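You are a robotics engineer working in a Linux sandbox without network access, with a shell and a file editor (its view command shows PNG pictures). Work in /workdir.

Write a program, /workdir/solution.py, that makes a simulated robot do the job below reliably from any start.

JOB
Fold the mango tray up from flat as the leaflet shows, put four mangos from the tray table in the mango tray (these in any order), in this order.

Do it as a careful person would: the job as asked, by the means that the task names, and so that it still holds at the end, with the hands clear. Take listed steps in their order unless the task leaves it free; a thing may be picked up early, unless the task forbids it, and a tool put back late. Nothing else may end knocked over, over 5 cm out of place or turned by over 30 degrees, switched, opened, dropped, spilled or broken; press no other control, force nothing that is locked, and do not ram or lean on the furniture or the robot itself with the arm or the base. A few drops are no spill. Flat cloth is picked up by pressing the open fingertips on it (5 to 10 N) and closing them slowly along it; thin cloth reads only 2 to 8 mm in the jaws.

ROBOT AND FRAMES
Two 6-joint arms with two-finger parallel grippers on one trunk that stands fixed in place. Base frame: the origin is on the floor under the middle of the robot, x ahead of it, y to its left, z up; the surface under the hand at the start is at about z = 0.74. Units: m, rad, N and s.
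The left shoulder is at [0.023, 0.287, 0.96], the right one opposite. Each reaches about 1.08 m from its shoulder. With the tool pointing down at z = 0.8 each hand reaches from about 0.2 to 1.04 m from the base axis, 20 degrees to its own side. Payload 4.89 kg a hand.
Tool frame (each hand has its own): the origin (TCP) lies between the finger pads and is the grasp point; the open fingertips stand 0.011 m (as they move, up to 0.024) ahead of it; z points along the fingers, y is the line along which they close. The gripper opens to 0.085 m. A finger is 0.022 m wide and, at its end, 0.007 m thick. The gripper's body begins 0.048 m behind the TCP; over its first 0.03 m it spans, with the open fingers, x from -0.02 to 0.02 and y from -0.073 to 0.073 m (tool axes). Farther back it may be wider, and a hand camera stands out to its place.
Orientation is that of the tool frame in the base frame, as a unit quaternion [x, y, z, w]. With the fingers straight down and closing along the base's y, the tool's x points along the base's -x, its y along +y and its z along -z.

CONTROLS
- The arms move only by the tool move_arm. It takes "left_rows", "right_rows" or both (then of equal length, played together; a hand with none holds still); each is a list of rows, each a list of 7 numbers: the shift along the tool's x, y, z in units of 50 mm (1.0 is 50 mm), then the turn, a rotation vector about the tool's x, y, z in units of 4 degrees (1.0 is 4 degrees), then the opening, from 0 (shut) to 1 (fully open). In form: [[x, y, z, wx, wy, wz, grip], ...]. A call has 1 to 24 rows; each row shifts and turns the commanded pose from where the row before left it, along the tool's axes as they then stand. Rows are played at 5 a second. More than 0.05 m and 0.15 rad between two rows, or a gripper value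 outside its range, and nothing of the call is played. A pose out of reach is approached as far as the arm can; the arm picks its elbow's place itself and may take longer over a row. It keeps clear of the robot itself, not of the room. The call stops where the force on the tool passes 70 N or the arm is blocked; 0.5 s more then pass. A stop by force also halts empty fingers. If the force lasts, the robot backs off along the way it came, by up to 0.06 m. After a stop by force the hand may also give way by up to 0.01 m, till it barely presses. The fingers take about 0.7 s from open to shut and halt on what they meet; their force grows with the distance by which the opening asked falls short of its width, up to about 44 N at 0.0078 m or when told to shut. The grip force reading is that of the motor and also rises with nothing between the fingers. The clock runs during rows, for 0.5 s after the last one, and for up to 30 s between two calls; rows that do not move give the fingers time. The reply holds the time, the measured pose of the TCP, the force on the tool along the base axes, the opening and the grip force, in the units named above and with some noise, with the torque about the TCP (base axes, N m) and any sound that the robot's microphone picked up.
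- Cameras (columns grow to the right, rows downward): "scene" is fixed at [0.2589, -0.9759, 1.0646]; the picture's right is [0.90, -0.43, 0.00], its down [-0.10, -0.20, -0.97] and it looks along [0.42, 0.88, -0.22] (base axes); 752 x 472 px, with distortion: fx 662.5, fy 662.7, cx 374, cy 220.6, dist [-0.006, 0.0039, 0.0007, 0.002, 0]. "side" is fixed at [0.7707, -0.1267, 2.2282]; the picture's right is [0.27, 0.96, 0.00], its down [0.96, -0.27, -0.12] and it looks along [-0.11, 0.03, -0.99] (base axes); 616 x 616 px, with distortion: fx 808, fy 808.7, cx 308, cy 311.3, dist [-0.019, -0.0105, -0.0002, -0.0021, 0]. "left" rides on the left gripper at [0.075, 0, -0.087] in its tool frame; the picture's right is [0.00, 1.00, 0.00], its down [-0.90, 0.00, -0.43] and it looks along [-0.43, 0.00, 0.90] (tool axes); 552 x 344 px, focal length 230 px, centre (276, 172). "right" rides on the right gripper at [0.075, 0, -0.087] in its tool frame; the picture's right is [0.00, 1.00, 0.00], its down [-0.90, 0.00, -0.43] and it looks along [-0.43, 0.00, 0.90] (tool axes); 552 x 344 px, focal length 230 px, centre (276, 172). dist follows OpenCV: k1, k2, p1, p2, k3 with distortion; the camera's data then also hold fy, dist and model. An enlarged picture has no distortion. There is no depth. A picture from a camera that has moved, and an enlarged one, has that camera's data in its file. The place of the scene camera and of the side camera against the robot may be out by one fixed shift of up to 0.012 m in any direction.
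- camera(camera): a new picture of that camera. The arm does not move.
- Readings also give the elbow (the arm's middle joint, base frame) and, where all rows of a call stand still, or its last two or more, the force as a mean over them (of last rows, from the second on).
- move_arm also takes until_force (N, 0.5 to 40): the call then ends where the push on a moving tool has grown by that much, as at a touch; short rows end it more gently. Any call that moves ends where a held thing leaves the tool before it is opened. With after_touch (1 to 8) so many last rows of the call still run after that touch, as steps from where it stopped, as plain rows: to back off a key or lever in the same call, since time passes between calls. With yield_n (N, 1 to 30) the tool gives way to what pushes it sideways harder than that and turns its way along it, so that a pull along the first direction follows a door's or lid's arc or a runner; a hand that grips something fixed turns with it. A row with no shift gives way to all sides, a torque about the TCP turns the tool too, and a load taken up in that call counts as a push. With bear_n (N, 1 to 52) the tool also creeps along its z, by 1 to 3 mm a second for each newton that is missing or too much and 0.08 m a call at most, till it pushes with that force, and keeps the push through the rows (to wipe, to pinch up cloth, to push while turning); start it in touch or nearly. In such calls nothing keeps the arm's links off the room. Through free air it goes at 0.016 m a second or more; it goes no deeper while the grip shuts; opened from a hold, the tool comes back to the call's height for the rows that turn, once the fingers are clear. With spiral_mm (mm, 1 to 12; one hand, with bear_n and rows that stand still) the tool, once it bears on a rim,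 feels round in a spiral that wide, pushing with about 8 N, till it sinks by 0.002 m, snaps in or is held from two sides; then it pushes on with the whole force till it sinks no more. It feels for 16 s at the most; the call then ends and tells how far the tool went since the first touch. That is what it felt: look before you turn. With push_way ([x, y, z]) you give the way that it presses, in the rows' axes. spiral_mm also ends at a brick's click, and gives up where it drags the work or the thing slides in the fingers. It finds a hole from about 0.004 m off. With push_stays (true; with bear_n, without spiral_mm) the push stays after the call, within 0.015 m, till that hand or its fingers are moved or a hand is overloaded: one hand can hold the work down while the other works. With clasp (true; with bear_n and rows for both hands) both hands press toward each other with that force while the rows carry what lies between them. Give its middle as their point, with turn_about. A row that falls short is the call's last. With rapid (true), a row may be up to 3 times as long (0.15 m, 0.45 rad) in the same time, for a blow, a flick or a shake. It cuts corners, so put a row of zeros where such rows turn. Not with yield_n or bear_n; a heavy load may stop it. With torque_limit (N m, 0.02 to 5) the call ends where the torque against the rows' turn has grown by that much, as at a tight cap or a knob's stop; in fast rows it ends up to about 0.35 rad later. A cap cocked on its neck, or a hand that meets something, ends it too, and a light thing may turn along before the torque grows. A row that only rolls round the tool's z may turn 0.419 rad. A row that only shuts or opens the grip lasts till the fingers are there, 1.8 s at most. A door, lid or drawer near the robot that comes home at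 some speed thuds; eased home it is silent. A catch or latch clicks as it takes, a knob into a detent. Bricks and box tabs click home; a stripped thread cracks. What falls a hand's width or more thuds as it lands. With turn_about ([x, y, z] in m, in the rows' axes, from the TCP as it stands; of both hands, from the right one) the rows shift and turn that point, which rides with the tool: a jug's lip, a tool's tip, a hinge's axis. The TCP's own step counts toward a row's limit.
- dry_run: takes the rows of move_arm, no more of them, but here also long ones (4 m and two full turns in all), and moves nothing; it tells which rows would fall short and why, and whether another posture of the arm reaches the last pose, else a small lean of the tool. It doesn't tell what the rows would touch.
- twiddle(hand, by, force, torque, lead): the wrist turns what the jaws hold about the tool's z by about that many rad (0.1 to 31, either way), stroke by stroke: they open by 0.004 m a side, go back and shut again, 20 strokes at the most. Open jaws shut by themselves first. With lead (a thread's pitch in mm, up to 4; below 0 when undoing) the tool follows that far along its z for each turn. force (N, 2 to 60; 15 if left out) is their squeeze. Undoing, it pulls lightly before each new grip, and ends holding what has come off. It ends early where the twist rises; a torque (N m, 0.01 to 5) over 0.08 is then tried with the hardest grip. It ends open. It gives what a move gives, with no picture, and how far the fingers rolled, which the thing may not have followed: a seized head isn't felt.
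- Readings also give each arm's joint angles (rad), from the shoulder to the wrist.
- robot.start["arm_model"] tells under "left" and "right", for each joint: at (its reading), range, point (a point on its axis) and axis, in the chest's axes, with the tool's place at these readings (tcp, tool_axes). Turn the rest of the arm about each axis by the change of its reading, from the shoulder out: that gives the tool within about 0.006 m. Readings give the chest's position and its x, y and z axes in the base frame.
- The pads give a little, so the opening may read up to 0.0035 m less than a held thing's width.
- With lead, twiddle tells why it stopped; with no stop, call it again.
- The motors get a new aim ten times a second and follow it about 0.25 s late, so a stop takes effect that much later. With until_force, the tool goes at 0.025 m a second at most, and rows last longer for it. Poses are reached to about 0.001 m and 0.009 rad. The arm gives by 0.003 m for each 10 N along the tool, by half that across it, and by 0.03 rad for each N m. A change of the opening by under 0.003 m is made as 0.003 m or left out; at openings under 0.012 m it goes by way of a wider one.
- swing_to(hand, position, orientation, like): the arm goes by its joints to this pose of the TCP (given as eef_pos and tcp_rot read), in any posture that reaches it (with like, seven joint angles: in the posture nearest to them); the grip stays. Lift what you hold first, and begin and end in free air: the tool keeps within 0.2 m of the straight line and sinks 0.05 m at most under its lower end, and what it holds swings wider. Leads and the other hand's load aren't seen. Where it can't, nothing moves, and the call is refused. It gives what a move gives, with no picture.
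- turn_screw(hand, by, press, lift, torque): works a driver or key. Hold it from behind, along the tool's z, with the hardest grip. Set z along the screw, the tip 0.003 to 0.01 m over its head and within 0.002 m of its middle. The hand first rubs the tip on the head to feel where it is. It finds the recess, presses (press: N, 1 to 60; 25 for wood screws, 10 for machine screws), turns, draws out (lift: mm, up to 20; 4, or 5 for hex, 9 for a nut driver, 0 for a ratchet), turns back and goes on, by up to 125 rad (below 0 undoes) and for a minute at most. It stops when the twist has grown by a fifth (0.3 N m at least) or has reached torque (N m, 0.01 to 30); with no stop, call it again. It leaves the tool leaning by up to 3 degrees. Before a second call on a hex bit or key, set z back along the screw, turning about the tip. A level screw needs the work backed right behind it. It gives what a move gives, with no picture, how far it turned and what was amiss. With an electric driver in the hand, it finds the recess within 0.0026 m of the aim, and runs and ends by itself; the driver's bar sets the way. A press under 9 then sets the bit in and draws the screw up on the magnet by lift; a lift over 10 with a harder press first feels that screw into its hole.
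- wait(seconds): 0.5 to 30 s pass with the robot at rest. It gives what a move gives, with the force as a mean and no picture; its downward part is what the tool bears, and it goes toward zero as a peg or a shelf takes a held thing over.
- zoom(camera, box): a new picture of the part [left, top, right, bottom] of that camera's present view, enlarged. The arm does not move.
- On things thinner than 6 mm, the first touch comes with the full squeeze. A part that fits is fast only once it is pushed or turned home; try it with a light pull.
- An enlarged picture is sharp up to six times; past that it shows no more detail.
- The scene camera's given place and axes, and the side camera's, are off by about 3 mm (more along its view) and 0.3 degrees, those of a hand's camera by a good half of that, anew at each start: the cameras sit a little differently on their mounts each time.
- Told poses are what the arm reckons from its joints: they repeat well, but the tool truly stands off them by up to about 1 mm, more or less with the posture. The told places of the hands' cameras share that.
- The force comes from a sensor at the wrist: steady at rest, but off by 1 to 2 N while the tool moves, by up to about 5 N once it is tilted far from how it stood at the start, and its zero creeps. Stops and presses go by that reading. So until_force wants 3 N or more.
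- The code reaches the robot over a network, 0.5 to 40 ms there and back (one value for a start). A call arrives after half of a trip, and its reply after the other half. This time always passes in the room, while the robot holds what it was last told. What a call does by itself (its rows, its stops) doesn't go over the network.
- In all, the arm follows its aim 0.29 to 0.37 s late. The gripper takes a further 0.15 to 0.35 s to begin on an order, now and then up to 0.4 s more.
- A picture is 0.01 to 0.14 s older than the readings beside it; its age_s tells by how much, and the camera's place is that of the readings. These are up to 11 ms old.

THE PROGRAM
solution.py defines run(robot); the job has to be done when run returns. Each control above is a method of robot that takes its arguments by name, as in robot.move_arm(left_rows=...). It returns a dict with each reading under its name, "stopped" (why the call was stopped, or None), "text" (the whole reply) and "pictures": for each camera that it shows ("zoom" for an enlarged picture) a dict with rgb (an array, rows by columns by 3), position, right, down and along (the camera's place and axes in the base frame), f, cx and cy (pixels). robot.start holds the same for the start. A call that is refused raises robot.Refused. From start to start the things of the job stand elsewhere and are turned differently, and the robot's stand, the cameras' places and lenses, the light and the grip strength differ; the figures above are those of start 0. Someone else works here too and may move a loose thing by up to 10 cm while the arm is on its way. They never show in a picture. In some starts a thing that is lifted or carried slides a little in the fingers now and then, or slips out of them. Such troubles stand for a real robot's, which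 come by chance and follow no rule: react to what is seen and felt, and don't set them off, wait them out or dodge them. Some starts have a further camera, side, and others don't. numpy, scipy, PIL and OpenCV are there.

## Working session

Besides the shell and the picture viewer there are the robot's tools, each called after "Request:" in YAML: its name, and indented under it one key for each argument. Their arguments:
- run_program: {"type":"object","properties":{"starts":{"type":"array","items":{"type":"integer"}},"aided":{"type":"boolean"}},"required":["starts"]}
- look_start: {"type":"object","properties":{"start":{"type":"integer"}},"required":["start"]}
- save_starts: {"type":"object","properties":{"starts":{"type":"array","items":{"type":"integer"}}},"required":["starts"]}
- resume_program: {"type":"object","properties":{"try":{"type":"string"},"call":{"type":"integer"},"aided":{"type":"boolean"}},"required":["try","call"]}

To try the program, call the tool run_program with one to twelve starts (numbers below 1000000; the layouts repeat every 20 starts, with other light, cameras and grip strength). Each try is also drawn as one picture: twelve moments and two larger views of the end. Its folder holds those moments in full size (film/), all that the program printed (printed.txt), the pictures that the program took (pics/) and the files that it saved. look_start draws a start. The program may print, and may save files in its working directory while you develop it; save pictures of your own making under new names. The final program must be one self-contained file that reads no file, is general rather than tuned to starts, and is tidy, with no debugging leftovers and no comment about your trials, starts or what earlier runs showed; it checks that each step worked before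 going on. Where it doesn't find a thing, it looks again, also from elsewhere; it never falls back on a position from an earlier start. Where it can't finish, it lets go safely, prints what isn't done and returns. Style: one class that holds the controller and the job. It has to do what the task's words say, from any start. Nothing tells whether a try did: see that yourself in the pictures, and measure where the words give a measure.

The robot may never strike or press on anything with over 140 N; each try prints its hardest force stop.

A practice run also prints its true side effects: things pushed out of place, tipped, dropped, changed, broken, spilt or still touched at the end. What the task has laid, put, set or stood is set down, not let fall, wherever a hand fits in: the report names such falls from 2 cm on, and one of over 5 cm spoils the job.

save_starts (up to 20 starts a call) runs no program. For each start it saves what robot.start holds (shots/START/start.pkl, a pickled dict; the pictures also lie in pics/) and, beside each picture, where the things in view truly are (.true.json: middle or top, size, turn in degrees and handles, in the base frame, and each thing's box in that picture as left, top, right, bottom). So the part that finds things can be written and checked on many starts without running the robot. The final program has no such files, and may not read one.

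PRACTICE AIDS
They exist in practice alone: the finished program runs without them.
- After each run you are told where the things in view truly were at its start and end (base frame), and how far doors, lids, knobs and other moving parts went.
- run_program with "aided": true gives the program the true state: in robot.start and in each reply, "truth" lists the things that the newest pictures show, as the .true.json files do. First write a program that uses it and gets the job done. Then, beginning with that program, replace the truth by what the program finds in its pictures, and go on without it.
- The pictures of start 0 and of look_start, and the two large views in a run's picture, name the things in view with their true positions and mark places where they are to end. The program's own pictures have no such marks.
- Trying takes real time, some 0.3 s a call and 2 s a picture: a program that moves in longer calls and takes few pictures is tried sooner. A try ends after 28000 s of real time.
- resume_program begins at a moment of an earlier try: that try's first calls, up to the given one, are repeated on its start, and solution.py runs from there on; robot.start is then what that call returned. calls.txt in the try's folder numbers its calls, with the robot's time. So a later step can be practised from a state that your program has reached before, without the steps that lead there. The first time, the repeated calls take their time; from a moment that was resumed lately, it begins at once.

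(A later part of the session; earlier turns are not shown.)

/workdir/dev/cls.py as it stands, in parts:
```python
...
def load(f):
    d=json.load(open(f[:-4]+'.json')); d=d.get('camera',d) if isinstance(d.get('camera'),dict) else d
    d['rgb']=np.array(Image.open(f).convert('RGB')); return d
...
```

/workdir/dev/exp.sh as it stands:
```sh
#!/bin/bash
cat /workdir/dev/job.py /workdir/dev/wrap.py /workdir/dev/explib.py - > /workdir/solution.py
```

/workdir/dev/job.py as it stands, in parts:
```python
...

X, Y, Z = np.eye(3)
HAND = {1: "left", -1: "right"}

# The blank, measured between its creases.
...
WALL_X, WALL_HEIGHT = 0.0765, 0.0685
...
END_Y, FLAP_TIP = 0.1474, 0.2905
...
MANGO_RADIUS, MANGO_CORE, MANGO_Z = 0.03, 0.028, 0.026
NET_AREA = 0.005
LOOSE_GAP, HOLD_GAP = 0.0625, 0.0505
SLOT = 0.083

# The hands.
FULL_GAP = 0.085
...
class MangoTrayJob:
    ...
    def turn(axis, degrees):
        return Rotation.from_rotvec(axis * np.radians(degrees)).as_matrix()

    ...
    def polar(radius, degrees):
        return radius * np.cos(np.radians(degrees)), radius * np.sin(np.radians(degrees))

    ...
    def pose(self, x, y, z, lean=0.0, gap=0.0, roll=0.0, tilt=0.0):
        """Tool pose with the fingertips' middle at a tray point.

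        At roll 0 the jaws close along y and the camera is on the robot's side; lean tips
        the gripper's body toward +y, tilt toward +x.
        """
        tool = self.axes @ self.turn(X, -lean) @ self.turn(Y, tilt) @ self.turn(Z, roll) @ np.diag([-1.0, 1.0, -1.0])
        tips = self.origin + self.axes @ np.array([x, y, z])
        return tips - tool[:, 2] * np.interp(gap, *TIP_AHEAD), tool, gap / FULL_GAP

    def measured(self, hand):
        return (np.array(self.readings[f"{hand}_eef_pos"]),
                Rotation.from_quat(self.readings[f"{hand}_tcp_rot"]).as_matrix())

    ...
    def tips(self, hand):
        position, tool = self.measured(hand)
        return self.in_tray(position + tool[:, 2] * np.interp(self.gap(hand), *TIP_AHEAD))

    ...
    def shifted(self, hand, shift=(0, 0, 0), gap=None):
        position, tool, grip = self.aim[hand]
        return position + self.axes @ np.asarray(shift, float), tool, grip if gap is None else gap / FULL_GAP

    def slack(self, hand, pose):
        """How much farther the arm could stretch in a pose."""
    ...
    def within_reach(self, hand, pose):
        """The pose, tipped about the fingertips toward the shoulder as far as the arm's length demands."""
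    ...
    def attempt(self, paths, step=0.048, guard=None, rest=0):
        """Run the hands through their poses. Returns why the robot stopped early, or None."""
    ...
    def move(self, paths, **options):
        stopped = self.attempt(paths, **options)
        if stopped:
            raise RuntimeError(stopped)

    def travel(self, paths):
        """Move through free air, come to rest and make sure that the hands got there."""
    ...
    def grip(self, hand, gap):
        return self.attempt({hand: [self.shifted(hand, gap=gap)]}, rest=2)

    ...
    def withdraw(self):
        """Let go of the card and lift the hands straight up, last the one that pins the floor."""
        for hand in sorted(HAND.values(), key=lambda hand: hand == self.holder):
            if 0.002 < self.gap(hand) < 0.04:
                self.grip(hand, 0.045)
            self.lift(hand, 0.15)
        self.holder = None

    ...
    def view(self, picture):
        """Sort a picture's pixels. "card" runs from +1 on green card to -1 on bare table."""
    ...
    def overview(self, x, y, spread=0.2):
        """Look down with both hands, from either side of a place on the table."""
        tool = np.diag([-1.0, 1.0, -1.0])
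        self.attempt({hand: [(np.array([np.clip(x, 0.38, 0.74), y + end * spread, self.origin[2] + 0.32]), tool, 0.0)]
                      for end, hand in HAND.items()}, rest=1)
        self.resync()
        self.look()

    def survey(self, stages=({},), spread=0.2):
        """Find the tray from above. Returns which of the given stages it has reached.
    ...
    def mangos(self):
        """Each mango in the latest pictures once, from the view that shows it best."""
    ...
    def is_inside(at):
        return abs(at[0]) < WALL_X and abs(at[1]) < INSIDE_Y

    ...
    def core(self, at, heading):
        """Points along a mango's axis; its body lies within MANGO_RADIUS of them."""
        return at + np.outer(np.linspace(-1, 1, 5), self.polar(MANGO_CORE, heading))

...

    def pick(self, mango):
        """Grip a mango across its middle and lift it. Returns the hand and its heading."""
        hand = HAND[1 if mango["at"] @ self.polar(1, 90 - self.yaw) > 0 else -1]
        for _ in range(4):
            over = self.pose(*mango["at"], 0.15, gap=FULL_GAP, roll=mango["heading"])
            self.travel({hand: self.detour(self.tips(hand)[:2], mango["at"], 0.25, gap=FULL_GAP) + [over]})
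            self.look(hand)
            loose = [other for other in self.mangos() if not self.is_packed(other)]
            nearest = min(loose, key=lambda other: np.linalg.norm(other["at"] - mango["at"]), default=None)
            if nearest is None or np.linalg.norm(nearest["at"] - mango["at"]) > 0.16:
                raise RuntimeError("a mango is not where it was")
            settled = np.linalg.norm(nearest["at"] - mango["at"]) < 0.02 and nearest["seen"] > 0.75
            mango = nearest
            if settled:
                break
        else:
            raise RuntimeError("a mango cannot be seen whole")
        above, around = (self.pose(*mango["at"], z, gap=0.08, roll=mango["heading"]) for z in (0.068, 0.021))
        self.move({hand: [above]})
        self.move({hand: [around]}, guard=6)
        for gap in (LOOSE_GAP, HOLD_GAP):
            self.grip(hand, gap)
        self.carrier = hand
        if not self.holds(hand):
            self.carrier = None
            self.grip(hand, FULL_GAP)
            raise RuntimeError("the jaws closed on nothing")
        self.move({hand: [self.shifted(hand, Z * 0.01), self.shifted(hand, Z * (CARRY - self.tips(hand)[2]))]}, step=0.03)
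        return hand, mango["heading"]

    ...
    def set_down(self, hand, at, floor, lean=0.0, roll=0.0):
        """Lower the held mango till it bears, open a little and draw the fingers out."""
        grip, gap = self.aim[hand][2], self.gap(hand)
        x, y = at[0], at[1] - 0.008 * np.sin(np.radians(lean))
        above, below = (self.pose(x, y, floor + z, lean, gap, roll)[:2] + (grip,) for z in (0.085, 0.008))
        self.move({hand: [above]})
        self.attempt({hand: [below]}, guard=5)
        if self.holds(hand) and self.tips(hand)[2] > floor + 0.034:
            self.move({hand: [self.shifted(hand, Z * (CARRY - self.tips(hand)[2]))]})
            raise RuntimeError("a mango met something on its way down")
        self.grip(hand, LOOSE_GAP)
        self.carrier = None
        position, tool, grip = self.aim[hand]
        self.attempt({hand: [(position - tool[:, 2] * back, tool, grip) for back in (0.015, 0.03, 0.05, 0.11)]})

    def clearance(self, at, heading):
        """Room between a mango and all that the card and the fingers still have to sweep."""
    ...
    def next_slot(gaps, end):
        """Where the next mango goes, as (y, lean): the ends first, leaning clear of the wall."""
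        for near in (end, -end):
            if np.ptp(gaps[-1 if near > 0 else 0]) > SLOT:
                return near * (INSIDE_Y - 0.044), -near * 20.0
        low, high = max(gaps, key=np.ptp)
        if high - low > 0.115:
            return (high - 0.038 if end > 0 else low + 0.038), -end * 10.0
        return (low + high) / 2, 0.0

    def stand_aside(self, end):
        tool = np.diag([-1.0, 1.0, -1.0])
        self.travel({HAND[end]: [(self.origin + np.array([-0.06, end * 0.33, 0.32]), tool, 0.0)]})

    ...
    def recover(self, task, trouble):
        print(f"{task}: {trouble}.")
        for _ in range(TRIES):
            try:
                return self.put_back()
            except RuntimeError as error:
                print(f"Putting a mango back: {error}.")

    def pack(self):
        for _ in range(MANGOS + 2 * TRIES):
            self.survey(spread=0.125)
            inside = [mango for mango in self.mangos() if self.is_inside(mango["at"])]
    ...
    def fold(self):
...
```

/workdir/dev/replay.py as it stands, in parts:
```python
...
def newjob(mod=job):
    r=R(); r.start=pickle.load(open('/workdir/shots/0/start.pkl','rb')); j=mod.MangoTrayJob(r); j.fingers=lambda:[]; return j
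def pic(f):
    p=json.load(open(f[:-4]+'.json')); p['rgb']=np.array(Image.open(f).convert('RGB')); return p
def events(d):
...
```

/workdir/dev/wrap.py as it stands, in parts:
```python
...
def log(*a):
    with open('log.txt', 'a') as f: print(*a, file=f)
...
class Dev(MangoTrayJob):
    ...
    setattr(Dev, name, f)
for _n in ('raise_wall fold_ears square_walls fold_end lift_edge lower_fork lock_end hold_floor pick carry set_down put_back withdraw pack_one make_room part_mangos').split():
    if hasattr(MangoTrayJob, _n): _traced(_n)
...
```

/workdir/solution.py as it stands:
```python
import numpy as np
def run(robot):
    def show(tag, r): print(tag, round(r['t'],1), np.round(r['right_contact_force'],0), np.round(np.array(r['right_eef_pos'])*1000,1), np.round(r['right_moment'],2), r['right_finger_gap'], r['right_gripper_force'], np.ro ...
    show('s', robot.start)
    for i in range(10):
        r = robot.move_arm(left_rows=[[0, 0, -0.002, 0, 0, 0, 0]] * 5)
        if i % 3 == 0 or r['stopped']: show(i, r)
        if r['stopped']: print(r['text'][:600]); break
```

```bash
cd /workdir && python3 - <<'E'
s=open('dev/job.py').read()
def rep(a,b):
    global s
    assert s.count(a)==1,(s.count(a),a); s=s.replace(a,b)
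rep('''        At roll 0 the jaws close along y and the camera is on the robot's side; lean tips
        the gripper's body toward +y, tilt toward +x.
        """
        tool = self.axes @ self.turn(X, -lean) @ self.turn(Y, tilt) @ self.turn(Z, roll) @ np.diag([-1.0, 1.0, -1.0])
''','''        At roll 0 the jaws close along y, the camera is on the robot's side, and lean tips
        the gripper's body toward +y, tilt toward +x. Roll turns all that about the vertical.
        """
        tool = self.turn(Z, self.yaw + roll) @ self.turn(X, -lean) @ self.turn(Y, tilt) @ DOWN
''')
rep('''X, Y, Z = np.eye(3)
''','''X, Y, Z = np.eye(3)
DOWN = np.diag([-1.0, 1.0, -1.0])
''')
rep('''        tool = np.diag([-1.0, 1.0, -1.0])
        self.attempt({hand: [(np.array([np.clip(x, 0.38, 0.74), y + end * spread, self.origin[2] + 0.32]), tool, 0.0)]''','''        self.attempt({hand: [(np.array([np.clip(x, 0.38, 0.74), y + end * spread, self.origin[2] + 0.32]), DOWN, 0.0)]''')
rep('''        tool = np.diag([-1.0, 1.0, -1.0])
        self.travel({HAND[end]: [(self.origin + np.array([-0.06, end * 0.33, 0.32]), tool, 0.0)]})''','''        self.travel({HAND[end]: [(self.origin + np.array([-0.06, end * 0.33, 0.32]), DOWN, 0.0)]})''')
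rep('''    def pick(self, mango):''','''    def room_beside(self, mango, side):
        """How much more room than an upright open jaw needs there is on one side of a mango."""
        spots = self.core(mango["at"], mango["heading"])[1:4] + self.polar(side * 0.04, mango["heading"] + 90)
        beyond = np.abs(spots) - (WALL_X, END_Y)
        from_walls = np.linalg.norm(np.maximum(beyond, 0), axis=1) - np.minimum(beyond.max(axis=1), 0)
        from_mangos = [np.linalg.norm(spots[:, None] - self.core(other["at"], other["heading"]), axis=2).min()
                       for other in self.mangos() if np.linalg.norm(other["at"] - mango["at"]) > 0.02]
        return min(from_walls.min() - 0.035, min(from_mangos, default=1) - MANGO_RADIUS - 0.015)

    def surround(self, hand, mango):
        """Lower the open jaws round a mango, leaning away from whatever crowds it on one side."""
        room = {side: self.room_beside(mango, side) for side in HAND}
        tight = min(room, key=room.get)
        lean = -tight * 22.0 if room[tight] < 0 < room[-tight] else 0.0
        gap, depth, guard = (0.068, 0.008, 10) if room[tight] < 0 else (0.08, 0.012, 6)
        position, tool, _ = self.pose(*mango["at"], MANGO_Z, lean, HELD_WIDTH, mango["heading"])
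        above, around = ((position + tool[:, 2] * ahead, tool, gap / FULL_GAP) for ahead in (-0.035, depth))
        self.move({hand: [above]}, guard=8 if room[tight] < 0 else None)
        if self.attempt({hand: [around]}, guard=guard) and self.tips(hand)[2] > MANGO_Z + 0.002:
            raise RuntimeError("a finger met something on its way round a mango")

    def pick(self, mango):''')
rep('''        above, around = (self.pose(*mango["at"], z, gap=0.08, roll=mango["heading"]) for z in (0.068, 0.021))
        self.move({hand: [above]})
        self.move({hand: [around]}, guard=6)
''','''        self.surround(hand, mango)
''')
rep('''LOOSE_GAP, HOLD_GAP = 0.0625, 0.0505''','''LOOSE_GAP, HOLD_GAP, HELD_WIDTH = 0.0625, 0.0505, 0.054''')
rep('''        """Lower the held mango till it bears, open a little and draw the fingers out."""''','''        """Lower the held mango till it bears on the floor, and let go."""''')
rep('''            raise RuntimeError("a mango met something on its way down")
        self.grip(hand, LOOSE_GAP)
''','''            raise RuntimeError("a mango met something on its way down")
        self.release(hand)

    def release(self, hand):
        """Open a little and draw the fingers out along their length."""
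        self.grip(hand, LOOSE_GAP)
''')
rep('''                print(f"Putting a mango back: {error}.")
''','''                print(f"Putting a mango back: {error}.")
        for hand in filter(self.holds, HAND.values()):
            self.attempt({hand: [self.shifted(hand, Z * (0.008 - self.tips(hand)[2]))]}, guard=5)
            self.release(hand)
''')
open('dev/job.py','w').write(s)
w=open('dev/wrap.py').read()
w=w.replace("make_room part_mangos'","make_room part_mangos surround release'")
open('dev/wrap.py','w').write(w)
E
grep -n "^pack_one" -B3 runs/043_start1013/log.txt | head -4 | cut -c1-200; grep "^SURVEY" runs/043_start1013/log.txt | sed -n 7,8p | cut -c1-100
cat > dev/explib.py <<'E'

def folded(robot, origin, yaw):
    """A job resumed with the tray folded."""
    j = Dev(robot); j.table_felt = True
    j.robot.start = dict(j.robot.start, arm_model={'left': {'point': [[0.06, 0.42, 0]]}, 'right': {'point': [[0.06, -0.42, 0]]}}); j.robot.start['chest position'] = [0, 0, 0.96]
    j.origin = np.array([*origin, 0.74]); j.yaw = yaw
    j.shape.update({k: (90, 90, 90) if k[0] == 'end' else 88 for k in j.shape})
    j.aim = {h: (*j.measured(h), min(1, j.gap(h) / FULL_GAP)) for h in HAND.values()}
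    return j
def loose(j, end):
    j.survey(spread=0.125)
    return min((m for m in j.mangos() if not j.is_inside(m['at']) and m['at'][1] * end > 0), key=lambda m: np.linalg.norm(m['at']))
def shove(j, end, put, roll, start, goal, m=None):
    """Set a mango down and push it against something."""
    m = m or loose(j, end); j.stand_aside(-end); hand, _ = j.pick(m)
    j.carry(hand, put, roll=roll); j.set_down(hand, put, 0.0, roll=roll)
    j.move({hand: [j.pose(*start, 0.12, roll=roll), j.pose(*start, 0.02, roll=roll)]})
    j.attempt({hand: [j.pose(*goal, 0.02, roll=roll)]}, guard=6); j.move({hand: [j.pose(*start, 0.02, roll=roll)]}); j.withdraw()
E
cat > dev/e6.py <<'E'
def run(robot):
    j = folded(robot, (0.579, -0.054), -26)
    shove(j, 1, (-0.155, 0.02), -88, (-0.21, 0.02), (-0.144, 0.02))
    shove(j, -1, (0.0, -0.225), 0, (0.0, -0.28), (0.0, -0.214))
    count = [0]; base = j.carry
    def carry(hand, at, **o):
        if 'lean' in o:
            count[0] += 1
            if count[0] == 3:
                log('FAULT: false alarm'); raise RuntimeError('false alarm')
            if count[0] == 4:
                log('FAULT: drop outside'); base(hand, (0.02, 0.22 if hand == 'left' else -0.22)); keep = j.aim[hand][2]
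                j.grip(hand, 0.075); j.aim[hand] = (*j.aim[hand][:2], keep)
        return base(hand, at, **o)
    j.carry = carry
    try: j.pack(); print('packed')
    except RuntimeError as e: j.recover('give up', e)
    j.withdraw()
E
dev/exp.sh < dev/e6.py; python3 -c "import solution"
```

```text
285-  fit True misfit 0.087 origin [578.7 -57.2 740. ] yaw -26.5
286-SURVEY #171 t287 stage 0 walls 88,88 o[579. -57.]/-26.5 
287-   mangos [-164  269]@22 s1.00 c22 [ 144 -373]@40 s1.00 c107 [ 302 -267]@18 s0.97 c110 [-22 445]@35 s0.97 c180
288:pack_one #171 t287
SURVEY #168 t285 stage 7 walls 88,88 o[579. -56.]/-26.6 
SURVEY #171 t287 stage 0 walls 88,88 o[579. -57.]/-26.5 
```

Request:
resume_program:
  try: "043_start1013"
  call: 168
  aided: true

```text
start 1013: the program ran to its end; ended at 607 s after 212 calls; force stops 0; side effects: none; picture: runs/045_start1013/film.png
truly, at the start (base frame, m): mango tray middle [0.572, -0.054, 0.741], turned -116.0 degrees; mango middle [0.54, -0.45, 0.765], turned 22.0 degrees; mango tray inside top [0.576, -0.056, 0.743], turned -116.0 degrees; mango middle [0.548, 0.259, 0.765], turned -4.0 degrees; mango middle [0.724, -0.425, 0.765], turned -5.0 degrees; mango middle [0.748, 0.352, 0.765], turned 3.0 degrees; mango tray left front ear middle [0.553, 0.156, 0.741], turned to 0.0 degrees (shut 90.0, open 0.0); mango tray right back ear middle [0.592, -0.264, 0.741], turned to 0.0 degrees (shut 90.0, open 0.0); mango tray left outer wall middle [0.653, 0.11, 0.741], turned to 0.0 degrees (shut 90.0, open 0.0); mango tray left wall top middle [0.669, 0.145, 0.741], turned to 0.0 degrees (shut 90.0, open 0.0); mango tray right inner wall middle [0.459, -0.286, 0.741], turned to 0.0 degrees (shut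 90.0, open 0.0); mango tray right wall top middle [0.476, -0.253, 0.741], turned to 0.0 degrees (shut 90.0, open 0.0); mango tray left inner wall middle [0.686, 0.178, 0.741], turned to 0.0 degrees (shut 90.0, open 0.0); mango tray right outer wall middle [0.492, -0.218, 0.741], turned to 0.0 degrees (shut 90.0, open 0.0); mango tray front wall middle [0.473, -0.005, 0.741], turned to 0.0 degrees (shut 90.0, open 0.0); mango tray left back ear middle [0.75, 0.06, 0.741], turned to 0.0 degrees (shut 90.0, open 0.0)
truly, at the end (base frame, m): mango tray middle [0.602, -0.049, 0.741], turned -117.0 degrees; mango middle [0.656, 0.049, 0.768], turned 155.0 degrees; mango tray inside top [0.605, -0.051, 0.743], turned -117.0 degrees; mango middle [0.58, -0.079, 0.769], turned -25.0 degrees; mango middle [0.55, -0.148, 0.769], turned -26.0 degrees; mango middle [0.624, -0.006, 0.768], turned -28.0 degrees; mango tray right wall top middle [0.536, -0.179, 0.811], turned to 86.2 degrees (shut 90.0, open 0.0); mango tray left wall top middle [0.667, 0.08, 0.811], turned to 88.6 degrees (shut 90.0, open 0.0); mango tray right inner wall middle [0.538, -0.176, 0.777], turned to 93.2 degrees (shut 90.0, open 0.0); mango tray right outer wall middle [0.535, -0.182, 0.776], turned to 89.6 degrees (shut 90.0, open 0.0); mango tray right back ear middle [0.574, -0.198, 0.775], turned to 89.6 degrees (shut 90.0, open 0.0); mango tray right front ear middle [0.5, -0.161, 0.774], turned to 89.7 degrees (shut 90.0, open 0.0); mango tray left front ear middle [0.63, 0.099, 0.774], turned to 89.6 degrees (shut 90.0, open 0.0); mango tray front wall middle [0.534, -0.015, 0.776], turned to 90.7 degrees (shut 90.0, open 0.0); mango tray left inner wall middle [0.665, 0.077, 0.777], turned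 to 90.8 degrees (shut 90.0, open 0.0); mango tray left outer wall middle [0.669, 0.083, 0.776], turned to 89.6 degrees (shut 90.0, open 0.0)
truly, parts that move: mango tray left front ear turns from 90 (shut) to 0 (open) degrees: 0 at the start, -75.8 to 90 on the way, 89.6 at the end; mango tray right back ear turns from 90 (shut) to 0 (open) degrees: 0 at the start, -78.8 to 90.1 on the way, 89.6 at the end; mango tray left outer wall turns from 90 (shut) to 0 (open) degrees: 0 at the start, 0 to 90.4 on the way, 89.6 at the end; mango tray left wall top turns from 90 (shut) to 0 (open) degrees: 0 at the start, -0.3 to 91.3 on the way, 88.6 at the end; mango tray right inner wall turns from 90 (shut) to 0 (open) degrees: 0 at the start, 0 to 138.4 on the way, 93.2 at the end; mango tray right wall top turns from 90 (shut) to 0 (open) degrees: 0 at the start, -0.4 to 92.5 on the way, 86.2 at the end; mango tray left inner wall turns from 90 (shut) to 0 (open) degrees: 0 at the start, 0 to 124.6 on the way, 90.8 at the end; mango tray right outer wall turns from 90 (shut) to 0 (open) degrees: 0 at the start, -0.5 to 90.4 on the way, 89.6 at the end
Packing a mango: a finger met something on its way round a mango.
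Packing a mango: a finger met something on its way round a mango.
Packing a mango: a finger met something on its way round a mango.
Packing a mango: a finger met something on its way round a mango.
Packing a mango: false alarm.
Packing a mango: a mango slipped out of the jaws.
packed
```

```bash
cd /workdir && awk '/^pack_one/{p=1} p' runs/045_start1013/log.txt | grep -A3 "^surround\|^SURVEY\|FAULT" | grep -v "^--\|^pack_one\|  fit\|put_back\|withdraw" | sed -E 's/ [lr]\[[^]]*\] F\[[^]]*\] g[0-9.]+\/[0-9]+//; s/ [lr][a-z]{2}=-?[0-9]+//g; s/: the force on the tool changed.*//; s/   mangos/ mangos/' | tr -s ' ' | cut -c1-175 | head -44
```

```text
surround #46 t362 left
 #47 t366 move_ n3 L[-124 28 61] F[0 1 0] g68.4/0 
 #48 t368 move_ n1 L[-117 28 47] F[-1 1 0] g68.4/0 STOP stopped in row 1 (left hand)
!! surround: a finger met something on its way round a mango
SURVEY #53 t372 stage 0 walls 88,88 o[590. -58.]/-26.1 fw=91 m[ -14 -179 25]@3 m[ 282 -271 25]@21 m[-115 26 25]@-82 m[-39 437 25]@29 tray[-3 2 1] yaw0.1 tilt0
 mangos [ -11 -181]@1 s1.08 c-30 [-106 23]@106 s1.21 c-30 [ 289 -274]@17 s0.97 c101 [-32 440]@35 s1.00 c175
 #54 t374 move_ n6 R[ 90 -323 296] F[-1 1 -1] g0.0/36 
surround #56 t377 left
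 #57 t382 move_ n3 L[-128 28 62] F[0 0 0] g68.1/0 
 #58 t384 move_ n1 L[-112 31 21] F[0 2 0] g68.1/0 
 #59 t386 move_ n3 L[-112 31 20] F[0 1 0] g62.7/0 
SURVEY #75 t405 stage 0 walls 88,88 o[598. -62.]/-26.8 fw=91 m[ -21 -179 25]@4 m[ 1 99 29]@1 m[ 276 -267 25]@22 m[-53 437 25]@30 tray[-2 2 1] yaw-0.2 tilt0
 mangos [ -19 -182]@2 s1.07 c-30 [ 10 100]@-2 s0.95 c-30 [ 283 -271]@19 s0.99 c95 [-44 440]@35 s0.96 c175
 #76 t407 move_ n6 L[-203 268 296] F[ 0 0 -1] g0.0/33 
surround #78 t409 right
 #79 t413 move_ n3 R[ -13 -193 61] F[-1 0 1] g68.1/0 
 #80 t415 move_ n1 R[ -13 -186 47] F[-1 0 2] g68.4/1 STOP stopped in row 1 (right hand)
!! surround: a finger met something on its way round a mango
SURVEY #85 t418 stage 0 walls 88,88 o[599. -62.]/-26.8 fw=91 m[ 1 113 28]@3 m[ -22 -179 25]@4 m[ 275 -268 25]@22 m[-53 436 25]@30 tray[-4 2 1] yaw-0.2 tilt0
 mangos [ -19 -182]@2 s1.08 c-30 [ 10 114]@1 s0.95 c-30 [ 283 -272]@17 s0.99 c94 [-45 439]@35 s0.97 c174
 #86 t420 move_ n6 L[-202 267 296] F[1 0 1] g0.0/33 
surround #88 t422 right
 #89 t426 move_ n3 R[ -15 -194 61] F[0 1 1] g68.1/0 
 #90 t428 move_ n1 R[ -15 -188 47] F[ 0 -1 1] g68.1/1 STOP stopped in row 1 (right hand)
!! surround: a finger met something on its way round a mango
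SURVEY #95 t431 stage 0 walls 88,88 o[599. -62.]/-26.8 fw=91 m[ 1 113 28]@3 m[ -21 -179 25]@4 m[ 276 -268 25]@22 m[-54 436 25]@30 tray[-3 2 1] yaw-0.2 tilt0
 mangos [ -19 -182]@2 s1.08 c-30 [ 11 114]@0 s0.94 c-30 [ 283 -272]@18 s0.98 c94 [-47 438]@36 s1.00 c172
 #96 t433 move_ n6 L[-202 267 297] F[ 0 -1 0] g0.0/33 
surround #98 t435 right
 #99 t439 move_ n3 R[ -15 -194 62] F[-1 1 0] g68.4/0 
 #100 t441 move_ n1 R[ -14 -187 47] F[-1 0 2] g68.4/0 STOP stopped in row 1 (right hand)
!! surround: a finger met something on its way round a mango
SURVEY #105 t444 stage 0 walls 88,88 o[599. -61.]/-26.6 fw=91 m[ 1 113 28]@3 m[ -22 -180 25]@4 m[ 275 -270 25]@22 m[-52 436 25]@30 tray[-3 3 1] yaw-0.4 tilt0
 mangos [ -19 -183]@2 s1.08 c-30 [ 11 114]@-2 s0.95 c-30 [ 282 -273]@18 s0.99 c94 [-43 439]@35 s0.95 c174
 #106 t446 move_ n6 L[-202 268 296] F[ 0 0 -1] g0.0/33 
surround #108 t448 right
 #109 t452 move_ n3 R[ -15 -195 62] F[-1 0 0] g68.4/0 
 #110 t455 move_ n1 R[ -15 -179 22] F[-1 -1 0] g68.4/0 
 #111 t456 move_ n3 R[ -15 -178 21] F[-1 0 0] g62.4/0 
FAULT: false alarm
!! pack_one: false alarm
 bw=89 fw=91 m[ 1 122 28]@3 m[ -22 -182 114]@4 m[ 275 -270 25]@22 m[-52 436 25]@30 tray[-3 12 1] yaw-0.4 tilt0
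SURVEY #126 t475 stage 0 walls 88,88 o[603. -52.]/-26.9 fw=91 m[ 1 113 28]@3 m[ 46 -433 26]@6 m[ 276 -278 25]@22 m[-54 426 25]@30 tray[-3 2 1] yaw-0.1 tilt0
 mangos [ 11 113]@-2 s0.95 c-30 [ 52 -440]@-2 s1.00 c190 [ 283 -282]@18 s0.98 c100 [-45 429]@33 s0.95 c165
```

```bash
cd /workdir && python3 - <<'E'
s=open('dev/job.py').read()
def rep(a,b):
    global s
    assert s.count(a)==1,(s.count(a),a); s=s.replace(a,b)
rep('''    def surround(self, hand, mango):''','''    def ease_wall_off(self, hand, mango, side):
        """Reach over a mango with shut fingers and push the tray's wall a finger's breadth away from it."""
        near, far = (mango["at"] + self.polar(side * reach, mango["heading"] + 90) for reach in (0.0, 0.045))
        over, low, pushed = (self.pose(*at, z, -side * SLANT, 0.0, mango["heading"])
                             for at, z in ((near, 0.12), (near, 0.062), (far, 0.062)))
        self.move({hand: [over]}, rest=4)
        self.move({hand: [low]}, guard=6)
        self.attempt({hand: [pushed]}, guard=12)
        self.move({hand: [low, over]})

    def surround(self, hand, mango):''')
rep('''        lean = -tight * 22.0 if room[tight] < 0 < room[-tight] else 0.0
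''','''        lean = -tight * SLANT if room[tight] < 0 < room[-tight] else 0.0
        if lean and not self.is_inside(mango["at"]):
            self.ease_wall_off(hand, mango, tight)
''')
rep('''        above, around = ((position + tool[:, 2] * ahead, tool, gap / FULL_GAP) for ahead in (-0.035, depth))
        self.move({hand: [above]}, guard=8 if room[tight] < 0 else None)
''','''        clear, above, around = ((position + tool[:, 2] * ahead, tool, gap / FULL_GAP)
                                for ahead in (-0.09, -0.035, depth))
        if lean:
            self.move({hand: [clear]}, rest=4)
        self.move({hand: [above]}, guard=8 if room[tight] < 0 else None)
''')
rep('''SLOT = 0.083
''','''SLOT, SLANT = 0.083, 20.0
''')
rep('''-near * 20.0''','''-near * SLANT''')
open('dev/job.py','w').write(s)
E
cat > dev/e7.py <<'E'
def run(robot):
    j = folded(robot, (0.579, -0.054), -26)
    shove(j, -1, (0.0, -0.225), 0, (0.0, -0.28), (0.0, -0.214))
    count = [0]; base = j.carry
    def drop(hand, at, **o):
        base(hand, at, **o); keep = j.aim[hand][2]
        j.grip(hand, 0.075); j.aim[hand] = (*j.aim[hand][:2], keep)
    def carry(hand, at, **o):
        if 'lean' in o:
            count[0] += 1; e = 1 if hand == 'left' else -1
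            if count[0] == 1: log('FAULT: drop inside lengthwise'); drop(hand, (0.02, -0.03), roll=65)
            if count[0] == 3: log('FAULT: drop on end wall'); drop(hand, (0.02, e * 0.155))
            if count[0] == 5: log('FAULT: drop on front wall'); drop(hand, (-0.085, e * 0.04))
        return base(hand, at, **o)
    j.carry = carry
    try: j.pack(); print('packed')
    except RuntimeError as e: j.recover('give up', e)
    j.withdraw()
E
dev/exp.sh < dev/e7.py; python3 -c "import solution"; cat > dev/brief.sh <<'E'
#!/bin/bash
awk '/^pack_one/{p=1} p' $1/log.txt | grep "^SURVEY\|FAULT\|^!!\|^part_m\|^surround" | sed -E 's/ [lr][a-z]{2}=-?[0-9]+//g; s/: the force on the tool changed.*//; s/stage 0 walls 88,88//; s/\[\[.*//' | tr -s ' ' | cut -c1-170
E
chmod +x dev/brief.sh
```

```text
(no output)
```

Request:
resume_program:
  try: "043_start1013"
  call: 168
  aided: true

```text
start 1013: the program ran to its end; ended at 558 s after 184 calls; force stops 0; side effects: tray mango was dropped, not set down; mango was let fall 9 cm into its place; picture: runs/046_start1013/film.png
truly, at the start (base frame, m): mango tray middle [0.572, -0.054, 0.741], turned -116.0 degrees; mango middle [0.54, -0.45, 0.765], turned 22.0 degrees; mango tray inside top [0.576, -0.056, 0.743], turned -116.0 degrees; mango middle [0.548, 0.259, 0.765], turned -4.0 degrees; mango middle [0.724, -0.425, 0.765], turned -5.0 degrees; mango middle [0.748, 0.352, 0.765], turned 3.0 degrees; mango tray left front ear middle [0.553, 0.156, 0.741], turned to 0.0 degrees (shut 90.0, open 0.0); mango tray right back ear middle [0.592, -0.264, 0.741], turned to 0.0 degrees (shut 90.0, open 0.0); mango tray left outer wall middle [0.653, 0.11, 0.741], turned to 0.0 degrees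 (shut 90.0, open 0.0); mango tray left wall top middle [0.669, 0.145, 0.741], turned to 0.0 degrees (shut 90.0, open 0.0); mango tray right inner wall middle [0.459, -0.286, 0.741], turned to 0.0 degrees (shut 90.0, open 0.0); mango tray right wall top middle [0.476, -0.253, 0.741], turned to 0.0 degrees (shut 90.0, open 0.0); mango tray left inner wall middle [0.686, 0.178, 0.741], turned to 0.0 degrees (shut 90.0, open 0.0); mango tray right outer wall middle [0.492, -0.218, 0.741], turned to 0.0 degrees (shut 90.0, open 0.0); mango tray front wall middle [0.473, -0.005, 0.741], turned to 0.0 degrees (shut 90.0, open 0.0); mango tray left back ear middle [0.75, 0.06, 0.741], turned to 0.0 degrees (shut 90.0, open 0.0)
truly, at the end (base frame, m): mango tray middle [0.599, -0.037, 0.741], turned -115.0 degrees; mango middle [0.613, -0.114, 0.768], turned 72.0 degrees; mango tray inside top [0.602, -0.039, 0.743], turned -115.0 degrees; mango middle [0.548, 0.259, 0.765], turned -4.0 degrees; mango middle [0.724, -0.425, 0.765], turned -5.0 degrees; mango middle [0.748, 0.352, 0.765], turned 3.0 degrees; mango tray right wall top middle [0.538, -0.169, 0.811], turned to 89.5 degrees (shut 90.0, open 0.0); mango tray back wall middle [0.669, -0.069, 0.776], turned to 89.0 degrees (shut 90.0, open 0.0); mango tray right inner wall middle [0.54, -0.166, 0.777], turned to 89.9 degrees (shut 90.0, open 0.0); mango tray right outer wall middle [0.537, -0.172, 0.776], turned to 89.6 degrees (shut 90.0, open 0.0); mango tray front wall middle [0.529, -0.005, 0.776], turned to 89.4 degrees (shut 90.0, open 0.0); mango tray left wall top middle [0.659, 0.095, 0.811], turned to 89.8 degrees (shut 90.0, open 0.0); mango tray left inner wall middle [0.658, 0.091, 0.776], turned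 to 89.6 degrees (shut 90.0, open 0.0); mango tray left back ear middle [0.698, 0.077, 0.775], turned to 89.6 degrees (shut 90.0, open 0.0); mango tray left outer wall middle [0.661, 0.098, 0.776], turned to 89.6 degrees (shut 90.0, open 0.0); mango tray left front ear middle [0.621, 0.112, 0.775], turned to 89.6 degrees (shut 90.0, open 0.0)
truly, parts that move: mango tray left front ear turns from 90 (shut) to 0 (open) degrees: 0 at the start, 0 to 89.6 on the way, 89.6 at the end; mango tray right back ear turns from 90 (shut) to 0 (open) degrees: 0 at the start, 0 to 0 on the way, 0 at the end; mango tray left outer wall turns from 90 (shut) to 0 (open) degrees: 0 at the start, 0 to 89.6 on the way, 89.6 at the end; mango tray left wall top turns from 90 (shut) to 0 (open) degrees: 0 at the start, 0 to 89.9 on the way, 89.8 at the end; mango tray right inner wall turns from 90 (shut) to 0 (open) degrees: 0 at the start, 0 to 89.9 on the way, 89.9 at the end; mango tray right wall top turns from 90 (shut) to 0 (open) degrees: 0 at the start, 0 to 91.4 on the way, 89.5 at the end; mango tray left inner wall turns from 90 (shut) to 0 (open) degrees: 0 at the start, 0 to 89.6 on the way, 89.6 at the end; mango tray right outer wall turns from 90 (shut) to 0 (open) degrees: 0 at the start, 0 to 89.6 on the way, 89.6 at the end
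Packing a mango: a mango slipped out of the jaws.
Packing a mango: a finger met something on its way round a mango.
Packing a mango: a finger met something on its way round a mango.
Packing a mango: a finger met something on its way round a mango.
Packing a mango: a finger met something on its way round a mango.
Packing a mango: a finger met something on its way round a mango.
Packing a mango: a finger met something on its way round a mango.
Packing a mango: a finger met something on its way round a mango.
Packing a mango: a finger met something on its way round a mango.
Packing a mango: a finger met something on its way round a mango.
Packing a mango: a finger met something on its way round a mango.
Packing a mango: a finger met something on its way round a mango.
Packing a mango: a finger met something on its way round a mango.
Packing a mango: a finger met something on its way round a mango.
give up: not all four mangos are in the tray.
```

```bash
cd /workdir && dev/brief.sh runs/046_start1013 | head -50
```

```text
surround #26 t324 right
FAULT: drop inside lengthwise
!! carry: a mango slipped out of the jaws
SURVEY #44 t355 o[591. -35.]/-26.4 bw=89 fw=89 m[ 292 -290 25]@21 m[ 44 -62 28]@-83 m[-169 244 25]@22 m[-32 416 25]@29 tray[-1 2 1] yaw0.4 tilt0
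surround #47 t360 right
!! surround: a finger met something on its way round a mango
SURVEY #55 t371 o[592. -36.]/-26.3 bw=89 fw=89 m[ 291 -290 25]@21 m[ 44 -62 28]@-83 m[-170 245 25]@22 m[-32 417 25]@29 tray[-1 3 1] yaw0.3 tilt0
surround #58 t376 right
!! surround: a finger met something on its way round a mango
SURVEY #66 t387 o[592. -36.]/-26.2 bw=89 fw=89 m[ 290 -291 25]@21 m[ 44 -61 28]@-83 m[-170 246 25]@22 m[-31 417 25]@29 tray[-1 2 1] yaw0.2 tilt0
surround #69 t392 right
!! surround: a finger met something on its way round a mango
SURVEY #77 t403 o[593. -37.]/-25.9 bw=89 fw=89 m[ 287 -292 25]@21 m[ 44 -62 28]@-83 m[-170 247 25]@22 m[-31 418 25]@29 tray[-1 2 1] yaw-0.1 tilt0
surround #80 t408 right
!! surround: a finger met something on its way round a mango
SURVEY #88 t419 o[594. -38.]/-25.7 bw=89 fw=89 m[ 285 -293 25]@21 m[ 44 -61 28]@-83 m[-170 248 25]@22 m[-30 418 25]@29 tray[-1 2 1] yaw-0.3 tilt0
surround #91 t423 right
!! surround: a finger met something on its way round a mango
SURVEY #99 t434 o[595. -38.]/-25.5 bw=89 fw=89 m[ 283 -293 25]@21 m[ 44 -62 28]@-83 m[-170 248 25]@22 m[-30 418 25]@29 tray[-2 2 1] yaw0.5 tilt0
surround #102 t439 right
!! surround: a finger met something on its way round a mango
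SURVEY #110 t450 o[595. -38.]/-25.4 bw=89 fw=89 m[ 282 -294 25]@20 m[ 44 -62 28]@-84 m[-170 249 25]@21 m[-29 418 25]@28 tray[-1 2 1] yaw0.4 tilt0
surround #113 t455 right
!! surround: a finger met something on its way round a mango
SURVEY #121 t466 o[596. -39.]/-25.1 bw=89 fw=89 m[ 279 -295 25]@20 m[ 43 -62 28]@-83 m[-170 250 25]@21 m[-29 419 25]@28 tray[-1 2 1] yaw0.1 tilt0
surround #124 t471 right
!! surround: a finger met something on its way round a mango
SURVEY #132 t482 o[597. -40.]/-25.0 bw=89 fw=89 m[ 278 -295 25]@20 m[ 43 -62 28]@-83 m[-171 250 25]@21 m[-29 419 25]@28 tray[-2 2 1] yaw0.0 tilt0
surround #135 t486 right
!! surround: a finger met something on its way round a mango
SURVEY #143 t497 o[597. -40.]/-25.0 bw=89 fw=89 m[ 278 -295 25]@20 m[ 44 -61 28]@-83 m[-171 250 25]@21 m[-29 419 25]@28 tray[-1 3 1] yaw0.0 tilt0
surround #146 t502 right
!! surround: a finger met something on its way round a mango
SURVEY #154 t513 o[597. -40.]/-24.9 bw=89 fw=89 m[ 277 -296 25]@20 m[ 44 -61 28]@-83 m[-171 250 25]@21 m[-29 419 25]@28 tray[-2 3 1] yaw-0.1 tilt0
surround #157 t518 right
!! surround: a finger met something on its way round a mango
SURVEY #165 t529 o[598. -40.]/-25.1 bw=89 fw=89 m[ 277 -295 25]@20 m[ 43 -61 28]@-83 m[-172 250 25]@21 m[-30 419 25]@28 tray[-2 2 1] yaw0.1 tilt0
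surround #168 t534 right
!! surround: a finger met something on its way round a mango
SURVEY #176 t545 o[599. -40.]/-24.8 bw=89 fw=89 m[ 275 -297 25]@20 m[ 43 -62 28]@-83 m[-171 250 25]@21 m[-29 418 25]@28 tray[-2 2 1] yaw-0.2 tilt0
surround #179 t550 right
!! surround: a finger met something on its way round a mango
```

```bash
cd /workdir && cp dev/job.py dev/job_v5.py && sed -i "/shove(j, -1/d; s/if count\[0\] == 1: .*/if count[0] == 6: log('FAULT: drop on way'); drop(hand, (0.03, e * 0.13), roll=20)/; s/count\[0\] == 3:/count[0] == 1:/; s/count\[0\] == 5:/count[0] == 3:/" dev/e7.py && dev/exp.sh < dev/e7.py; tail -14 solution.py | head -9
```

```text
    def drop(hand, at, **o):
        base(hand, at, **o); keep = j.aim[hand][2]
        j.grip(hand, 0.075); j.aim[hand] = (*j.aim[hand][:2], keep)
    def carry(hand, at, **o):
        if 'lean' in o:
            count[0] += 1; e = 1 if hand == 'left' else -1
            if count[0] == 6: log('FAULT: drop on way'); drop(hand, (0.03, e * 0.13), roll=20)
            if count[0] == 1: log('FAULT: drop on end wall'); drop(hand, (0.02, e * 0.155))
            if count[0] == 3: log('FAULT: drop on front wall'); drop(hand, (-0.085, e * 0.04))
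```

Request:
resume_program:
  try: "043_start1013"
  call: 168
  aided: true

```text
start 1013: the program ran to its end; ended at 479 s after 128 calls; force stops 0; side effects: tray mango was dropped, not set down; mango was let fall 9 cm into its place; picture: runs/047_start1013/film.png
truly, at the start (base frame, m): mango tray middle [0.572, -0.054, 0.741], turned -116.0 degrees; mango middle [0.54, -0.45, 0.765], turned 22.0 degrees; mango tray inside top [0.576, -0.056, 0.743], turned -116.0 degrees; mango middle [0.548, 0.259, 0.765], turned -4.0 degrees; mango middle [0.724, -0.425, 0.765], turned -5.0 degrees; mango middle [0.748, 0.352, 0.765], turned 3.0 degrees; mango tray left front ear middle [0.553, 0.156, 0.741], turned to 0.0 degrees (shut 90.0, open 0.0); mango tray right back ear middle [0.592, -0.264, 0.741], turned to 0.0 degrees (shut 90.0, open 0.0); mango tray left outer wall middle [0.653, 0.11, 0.741], turned to 0.0 degrees (shut 90.0, open 0.0); mango tray left wall top middle [0.669, 0.145, 0.741], turned to 0.0 degrees (shut 90.0, open 0.0); mango tray right inner wall middle [0.459, -0.286, 0.741], turned to 0.0 degrees (shut 90.0, open 0.0); mango tray right wall top middle [0.476, -0.253, 0.741], turned to 0.0 degrees (shut 90.0, open 0.0); mango tray left inner wall middle [0.686, 0.178, 0.741], turned to 0.0 degrees (shut 90.0, open 0.0); mango tray right outer wall middle [0.492, -0.218, 0.741], turned to 0.0 degrees (shut 90.0, open 0.0); mango tray front wall middle [0.473, -0.005, 0.741], turned to 0.0 degrees (shut 90.0, open 0.0); mango tray left back ear middle [0.75, 0.06, 0.741], turned to 0.0 degrees (shut 90.0, open 0.0)
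truly, at the end (base frame, m): mango tray middle [0.584, -0.058, 0.741], turned -117.0 degrees; mango middle [0.627, 0.045, 0.769], turned -27.0 degrees; mango tray inside top [0.588, -0.06, 0.743], turned -117.0 degrees; mango middle [0.534, -0.153, 0.768], turned 148.0 degrees; mango middle [0.562, -0.103, 0.768], turned -28.0 degrees; mango middle [0.609, -0.057, 0.768], turned -8.0 degrees; mango tray right wall top middle [0.519, -0.188, 0.81], turned to 91.1 degrees (shut 90.0, open 0.0); mango tray left wall top middle [0.65, 0.072, 0.811], turned to 89.2 degrees (shut 90.0, open 0.0); mango tray right inner wall middle [0.521, -0.184, 0.776], turned to 88.3 degrees (shut 90.0, open 0.0); mango tray right outer wall middle [0.518, -0.191, 0.776], turned to 89.6 degrees (shut 90.0, open 0.0); mango tray left front ear middle [0.613, 0.091, 0.775], turned to 89.6 degrees (shut 90.0, open 0.0); mango tray front wall middle [0.516, -0.023, 0.776], turned to 89.9 degrees (shut 90.0, open 0.0); mango tray left inner wall middle [0.648, 0.068, 0.777], turned to 90.2 degrees (shut 90.0, open 0.0); mango tray left outer wall middle [0.651, 0.075, 0.776], turned to 89.6 degrees (shut 90.0, open 0.0); mango tray back wall middle [0.653, -0.092, 0.776], turned to 89.2 degrees (shut 90.0, open 0.0); leaflet middle [0.912, -0.034, 0.873], turned -76.0 degrees
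truly, parts that move: mango tray left front ear turns from 90 (shut) to 0 (open) degrees: 0 at the start, 0 to 89.6 on the way, 89.6 at the end; mango tray right back ear turns from 90 (shut) to 0 (open) degrees: 0 at the start, 0 to 0 on the way, 0 at the end; mango tray left outer wall turns from 90 (shut) to 0 (open) degrees: 0 at the start, 0 to 89.6 on the way, 89.6 at the end; mango tray left wall top turns from 90 (shut) to 0 (open) degrees: 0 at the start, 0 to 89.9 on the way, 89.2 at the end; mango tray right inner wall turns from 90 (shut) to 0 (open) degrees: 0 at the start, 0 to 88.3 on the way, 88.3 at the end; mango tray right wall top turns from 90 (shut) to 0 (open) degrees: 0 at the start, 0 to 91.4 on the way, 91.1 at the end; mango tray left inner wall turns from 90 (shut) to 0 (open) degrees: 0 at the start, 0 to 90.2 on the way, 90.2 at the end; mango tray right outer wall turns from 90 (shut) to 0 (open) degrees: 0 at the start, 0 to 89.6 on the way, 89.6 at the end
Packing a mango: a mango slipped out of the jaws.
Packing a mango: a mango slipped out of the jaws.
Packing a mango: a mango slipped out of the jaws.
packed
```

```bash
cd /workdir && dev/brief.sh runs/047_start1013 | sed 's/bw=.. fw=..//' | head -24
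```

```text
surround #6 t290 left
FAULT: drop on end wall
!! carry: a mango slipped out of the jaws
SURVEY #19 t309 o[578. -58.]/-26.6  m[ 7 263 26]@9 m[ 141 -368 25]@49 m[ 295 -263 25]@22 m[-32 442 25]@30 tray[-1 1 1] yaw-0.4 tilt0
surround #22 t313 left
SURVEY #38 t337 o[579. -58.]/-26.8  m[ 142 -368 25]@49 m[ 295 -262 25]@22 m[-33 442 25]@30 m[-9 99 28]@-4 tray[-1 1 1] yaw-0.2 tilt0
surround #41 t341 right
FAULT: drop on front wall
!! carry: a mango slipped out of the jaws
SURVEY #54 t359 o[584. -62.]/-26.6  m[ 288 -263 25]@22 m[-11 99 28]@-4 m[-133 80 26]@-31 m[-38 443 25]@30 tray[-1 2 1] yaw-0.4 tilt0
surround #59 t365 left
SURVEY #80 t401 o[584. -61.]/-26.6  m[ -2 -98 29]@-7 m[ 288 -263 25]@22 m[-11 99 28]@-4 m[-39 443 25]@30 tray[-1 2 1] yaw-0.4 tilt0
surround #83 t406 right
SURVEY #99 t432 o[584. -61.]/-26.5  m[ -4 -105 28]@-6 m[ -1 -41 28]@1 m[-11 99 28]@-4 m[-38 443 25]@30 tray[-1 2 1] yaw-0.5 tilt0
part_mangos #99 t432 
SURVEY #112 t452 o[585. -60.]/-26.5  m[ -4 -105 28]@-6 m[ -2 -48 28]@-0 m[ -9 113 29]@-0 m[-38 442 25]@30 tray[-1 2 1] yaw-0.5 tilt0
surround #115 t457 left
FAULT: drop on way
!! carry: a mango slipped out of the jaws
SURVEY #128 t478 o[585. -60.]/-26.8  m[ -4 -106 28]@-5 m[ -1 -48 28]@-1 m[-10 113 29]@-0 m[20 14 28]@19 tray[-2 2 1] yaw-0.2 tilt0
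```

```bash
cd /workdir/dev && cat > t_moved.py <<'E'
from replay import *
from multiprocessing import Pool
def one(d):
    rng=np.random.default_rng(abs(hash(d))%1000); out=[]; j=newjob(); plan=[]
    j.achieve=lambda name,step,which,stages: plan.append((step.__name__,which,stages)); j.fold()
    seen=set()
    for e in events(d):
        if e['kind']!='SURVEY' or not e['step'] or e['step'] in seen or 'stage 0' in e['line'] and e['step'][0]!='pack_one': continue
        seen.add(e['step']); j=newjob(); stages=({},)
        for n,w,st in plan:
            j.shape.update(st[-1])
            if (n,w)==e['step']: stages=st; break
        views=[j.view(pic(f)) for f in e['files']]
        def overview(*a): j.views=views
        j.overview=overview
        a=rng.uniform(0,6.28); j.origin=e['origin']+rng.uniform(.04,.1)*np.array([np.cos(a),np.sin(a),0]); j.yaw=e['yaw']+rng.uniform(-25,25)
        try: s=j.survey(stages); err=np.linalg.norm(j.origin-e['origin'])*1000; ok=s==len(stages)-1 and err<5 and abs(j.yaw-e['yaw'])<2
        except RuntimeError: s=err=-1; ok=False
        out.append('.' if ok else f"[{d[-8:]} {e['step']} stage {s} err {err:.0f} yaw {j.yaw-e['yaw']:.0f}]")
    return ''.join(out)
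print(*Pool(2).map(one,sorted(glob.glob('/workdir/runs/042_start*'))),sep='\n')
E
time timeout 570 python3 t_moved.py
```

```text
.......
.......
.......
.......
.......
.....[_start21 ('fold_end', -1) stage 1 err 1 yaw -1].
....
.......
.......
.......
.......
.......
real	0m35.266s
user	1m8.087s
sys	0m0.852s
```

```bash
cd /workdir/dev && cat > t_reach.py <<'E'
from replay import *
j=newjob()
def need(hand,p):
    q=j.within_reach(hand,p); return int(round(np.degrees(np.arccos(np.clip(p[1][:,2]@q[1][:,2],-1,1)))))
def tilts(x,y,yaw):
    j.origin=np.array([x,y,.74]); j.yaw=yaw
    end=max((1,-1),key=lambda e:j.slack(job.HAND[e],j.pose(.145,0,0)))
    w=need(job.HAND[end],j.pose(.164,-end*.015,0.09)); h=need(job.HAND[-end],j.pose(-.035,-end*.025,0,-end*30))
    ear=max(need(job.HAND[e],j.pose(.129,e*.151,.033)) for e in(1,-1))
    ear2=max(need(job.HAND[e],j.pose(.062,e*.095,.033)) for e in(1,-1))
    sq=need('left',j.pose(.111,.09,.055))
    fork=max(need(job.HAND[e],j.fork(e,*p)) for e in(1,-1) for p in job.ROLL_PATH)
    hold=max(need(job.HAND[-e],j.pose(0,-e*.045,0,-e*10)) for e in(1,-1))
    return f"wall {w} hold {h} ear {ear},{ear2} sq {sq} fork {fork} hold {hold}"
L=[]
for k in range(20):
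    th=[]
    for f in glob.glob(f'/workdir/shots/{k}/pics/*.true.json'): th+=json.load(open(f))['things']
    t=[x for x in th if x['name']=='mango tray'][0]; lf=[x for x in th if x['name']=='leaflet']
    L.append((t['centre'][0],t['centre'][1],t['yaw']%180-90,k,np.round(lf[0]['centre'][:2],2).tolist() if lf else None))
for x,y,a,k,lf in sorted(L): print(k,f"{x:.2f} {y:.2f} {a:.0f}",lf,tilts(x,y,a) if x>.66 else '')
for c in((.76,-.13,-26),(.76,.12,26),(.76,.13,-26),(.73,-.08,-20)): print(c,tilts(*c))
E
python3 t_reach.py
```

```text
15 0.52 -0.06 22 None 
11 0.55 -0.04 -14 None 
10 0.57 -0.14 10 None 
13 0.57 -0.05 -26 None 
1 0.58 0.04 -20 None 
16 0.59 -0.05 5 None 
0 0.59 -0.07 8 None 
14 0.60 0.03 6 None 
9 0.61 0.01 25 None 
7 0.62 -0.01 21 None 
4 0.63 0.07 23 None 
6 0.63 0.12 13 None 
8 0.68 -0.12 -3 None wall 0 hold 0 ear 0,0 sq 0 fork 0 hold 0
3 0.68 0.05 -5 None wall 0 hold 0 ear 0,0 sq 0 fork 0 hold 0
18 0.69 -0.13 -5 None wall 0 hold 0 ear 0,0 sq 0 fork 0 hold 0
12 0.70 0.15 10 None wall 0 hold 0 ear 0,0 sq 0 fork 0 hold 0
5 0.71 0.07 26 [0.99, 0.16] wall 0 hold 0 ear 3,0 sq 0 fork 0 hold 0
19 0.71 0.09 -23 None wall 0 hold 0 ear 0,0 sq 0 fork 0 hold 0
17 0.74 -0.07 -9 None wall 1 hold 0 ear 0,0 sq 0 fork 0 hold 0
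2 0.76 0.06 7 None wall 7 hold 0 ear 0,0 sq 0 fork 0 hold 0
(0.76, -0.13, -26) wall 0 hold 0 ear 20,6 sq 17 fork 13 hold 0
(0.76, 0.12, 26) wall 0 hold 0 ear 19,5 sq 0 fork 12 hold 0
(0.76, 0.13, -26) wall 4 hold 0 ear 0,0 sq 0 fork 0 hold 0
(0.73, -0.08, -20) wall 0 hold 0 ear 5,0 sq 3 fork 0 hold 0
```

```bash
cd /workdir && cat > dev/e8.py <<'E'
def run(robot):
    j = Dev(robot); base = j.achieve; slack = j.slack; cut = [0.0]
    j.slack = lambda hand, pose: slack(hand, pose) - cut[0]
    def achieve(name, *a):
        if 'ears' in name and not cut[0]:
            def tilt(e):
                p = j.pose(.129, e * .151, .033); return np.degrees(np.arccos(min(1, p[1][:, 2] @ j.within_reach(HAND[e], p)[1][:, 2])))
            while max(tilt(1), tilt(-1)) < 19.5: cut[0] += 0.002
            print('cut', round(cut[0], 3))
        base(name, *a)
    j.achieve = achieve; j.pack = lambda: None
    j.run()
E
dev/exp.sh < dev/e8.py
```

```text
(no output)
```

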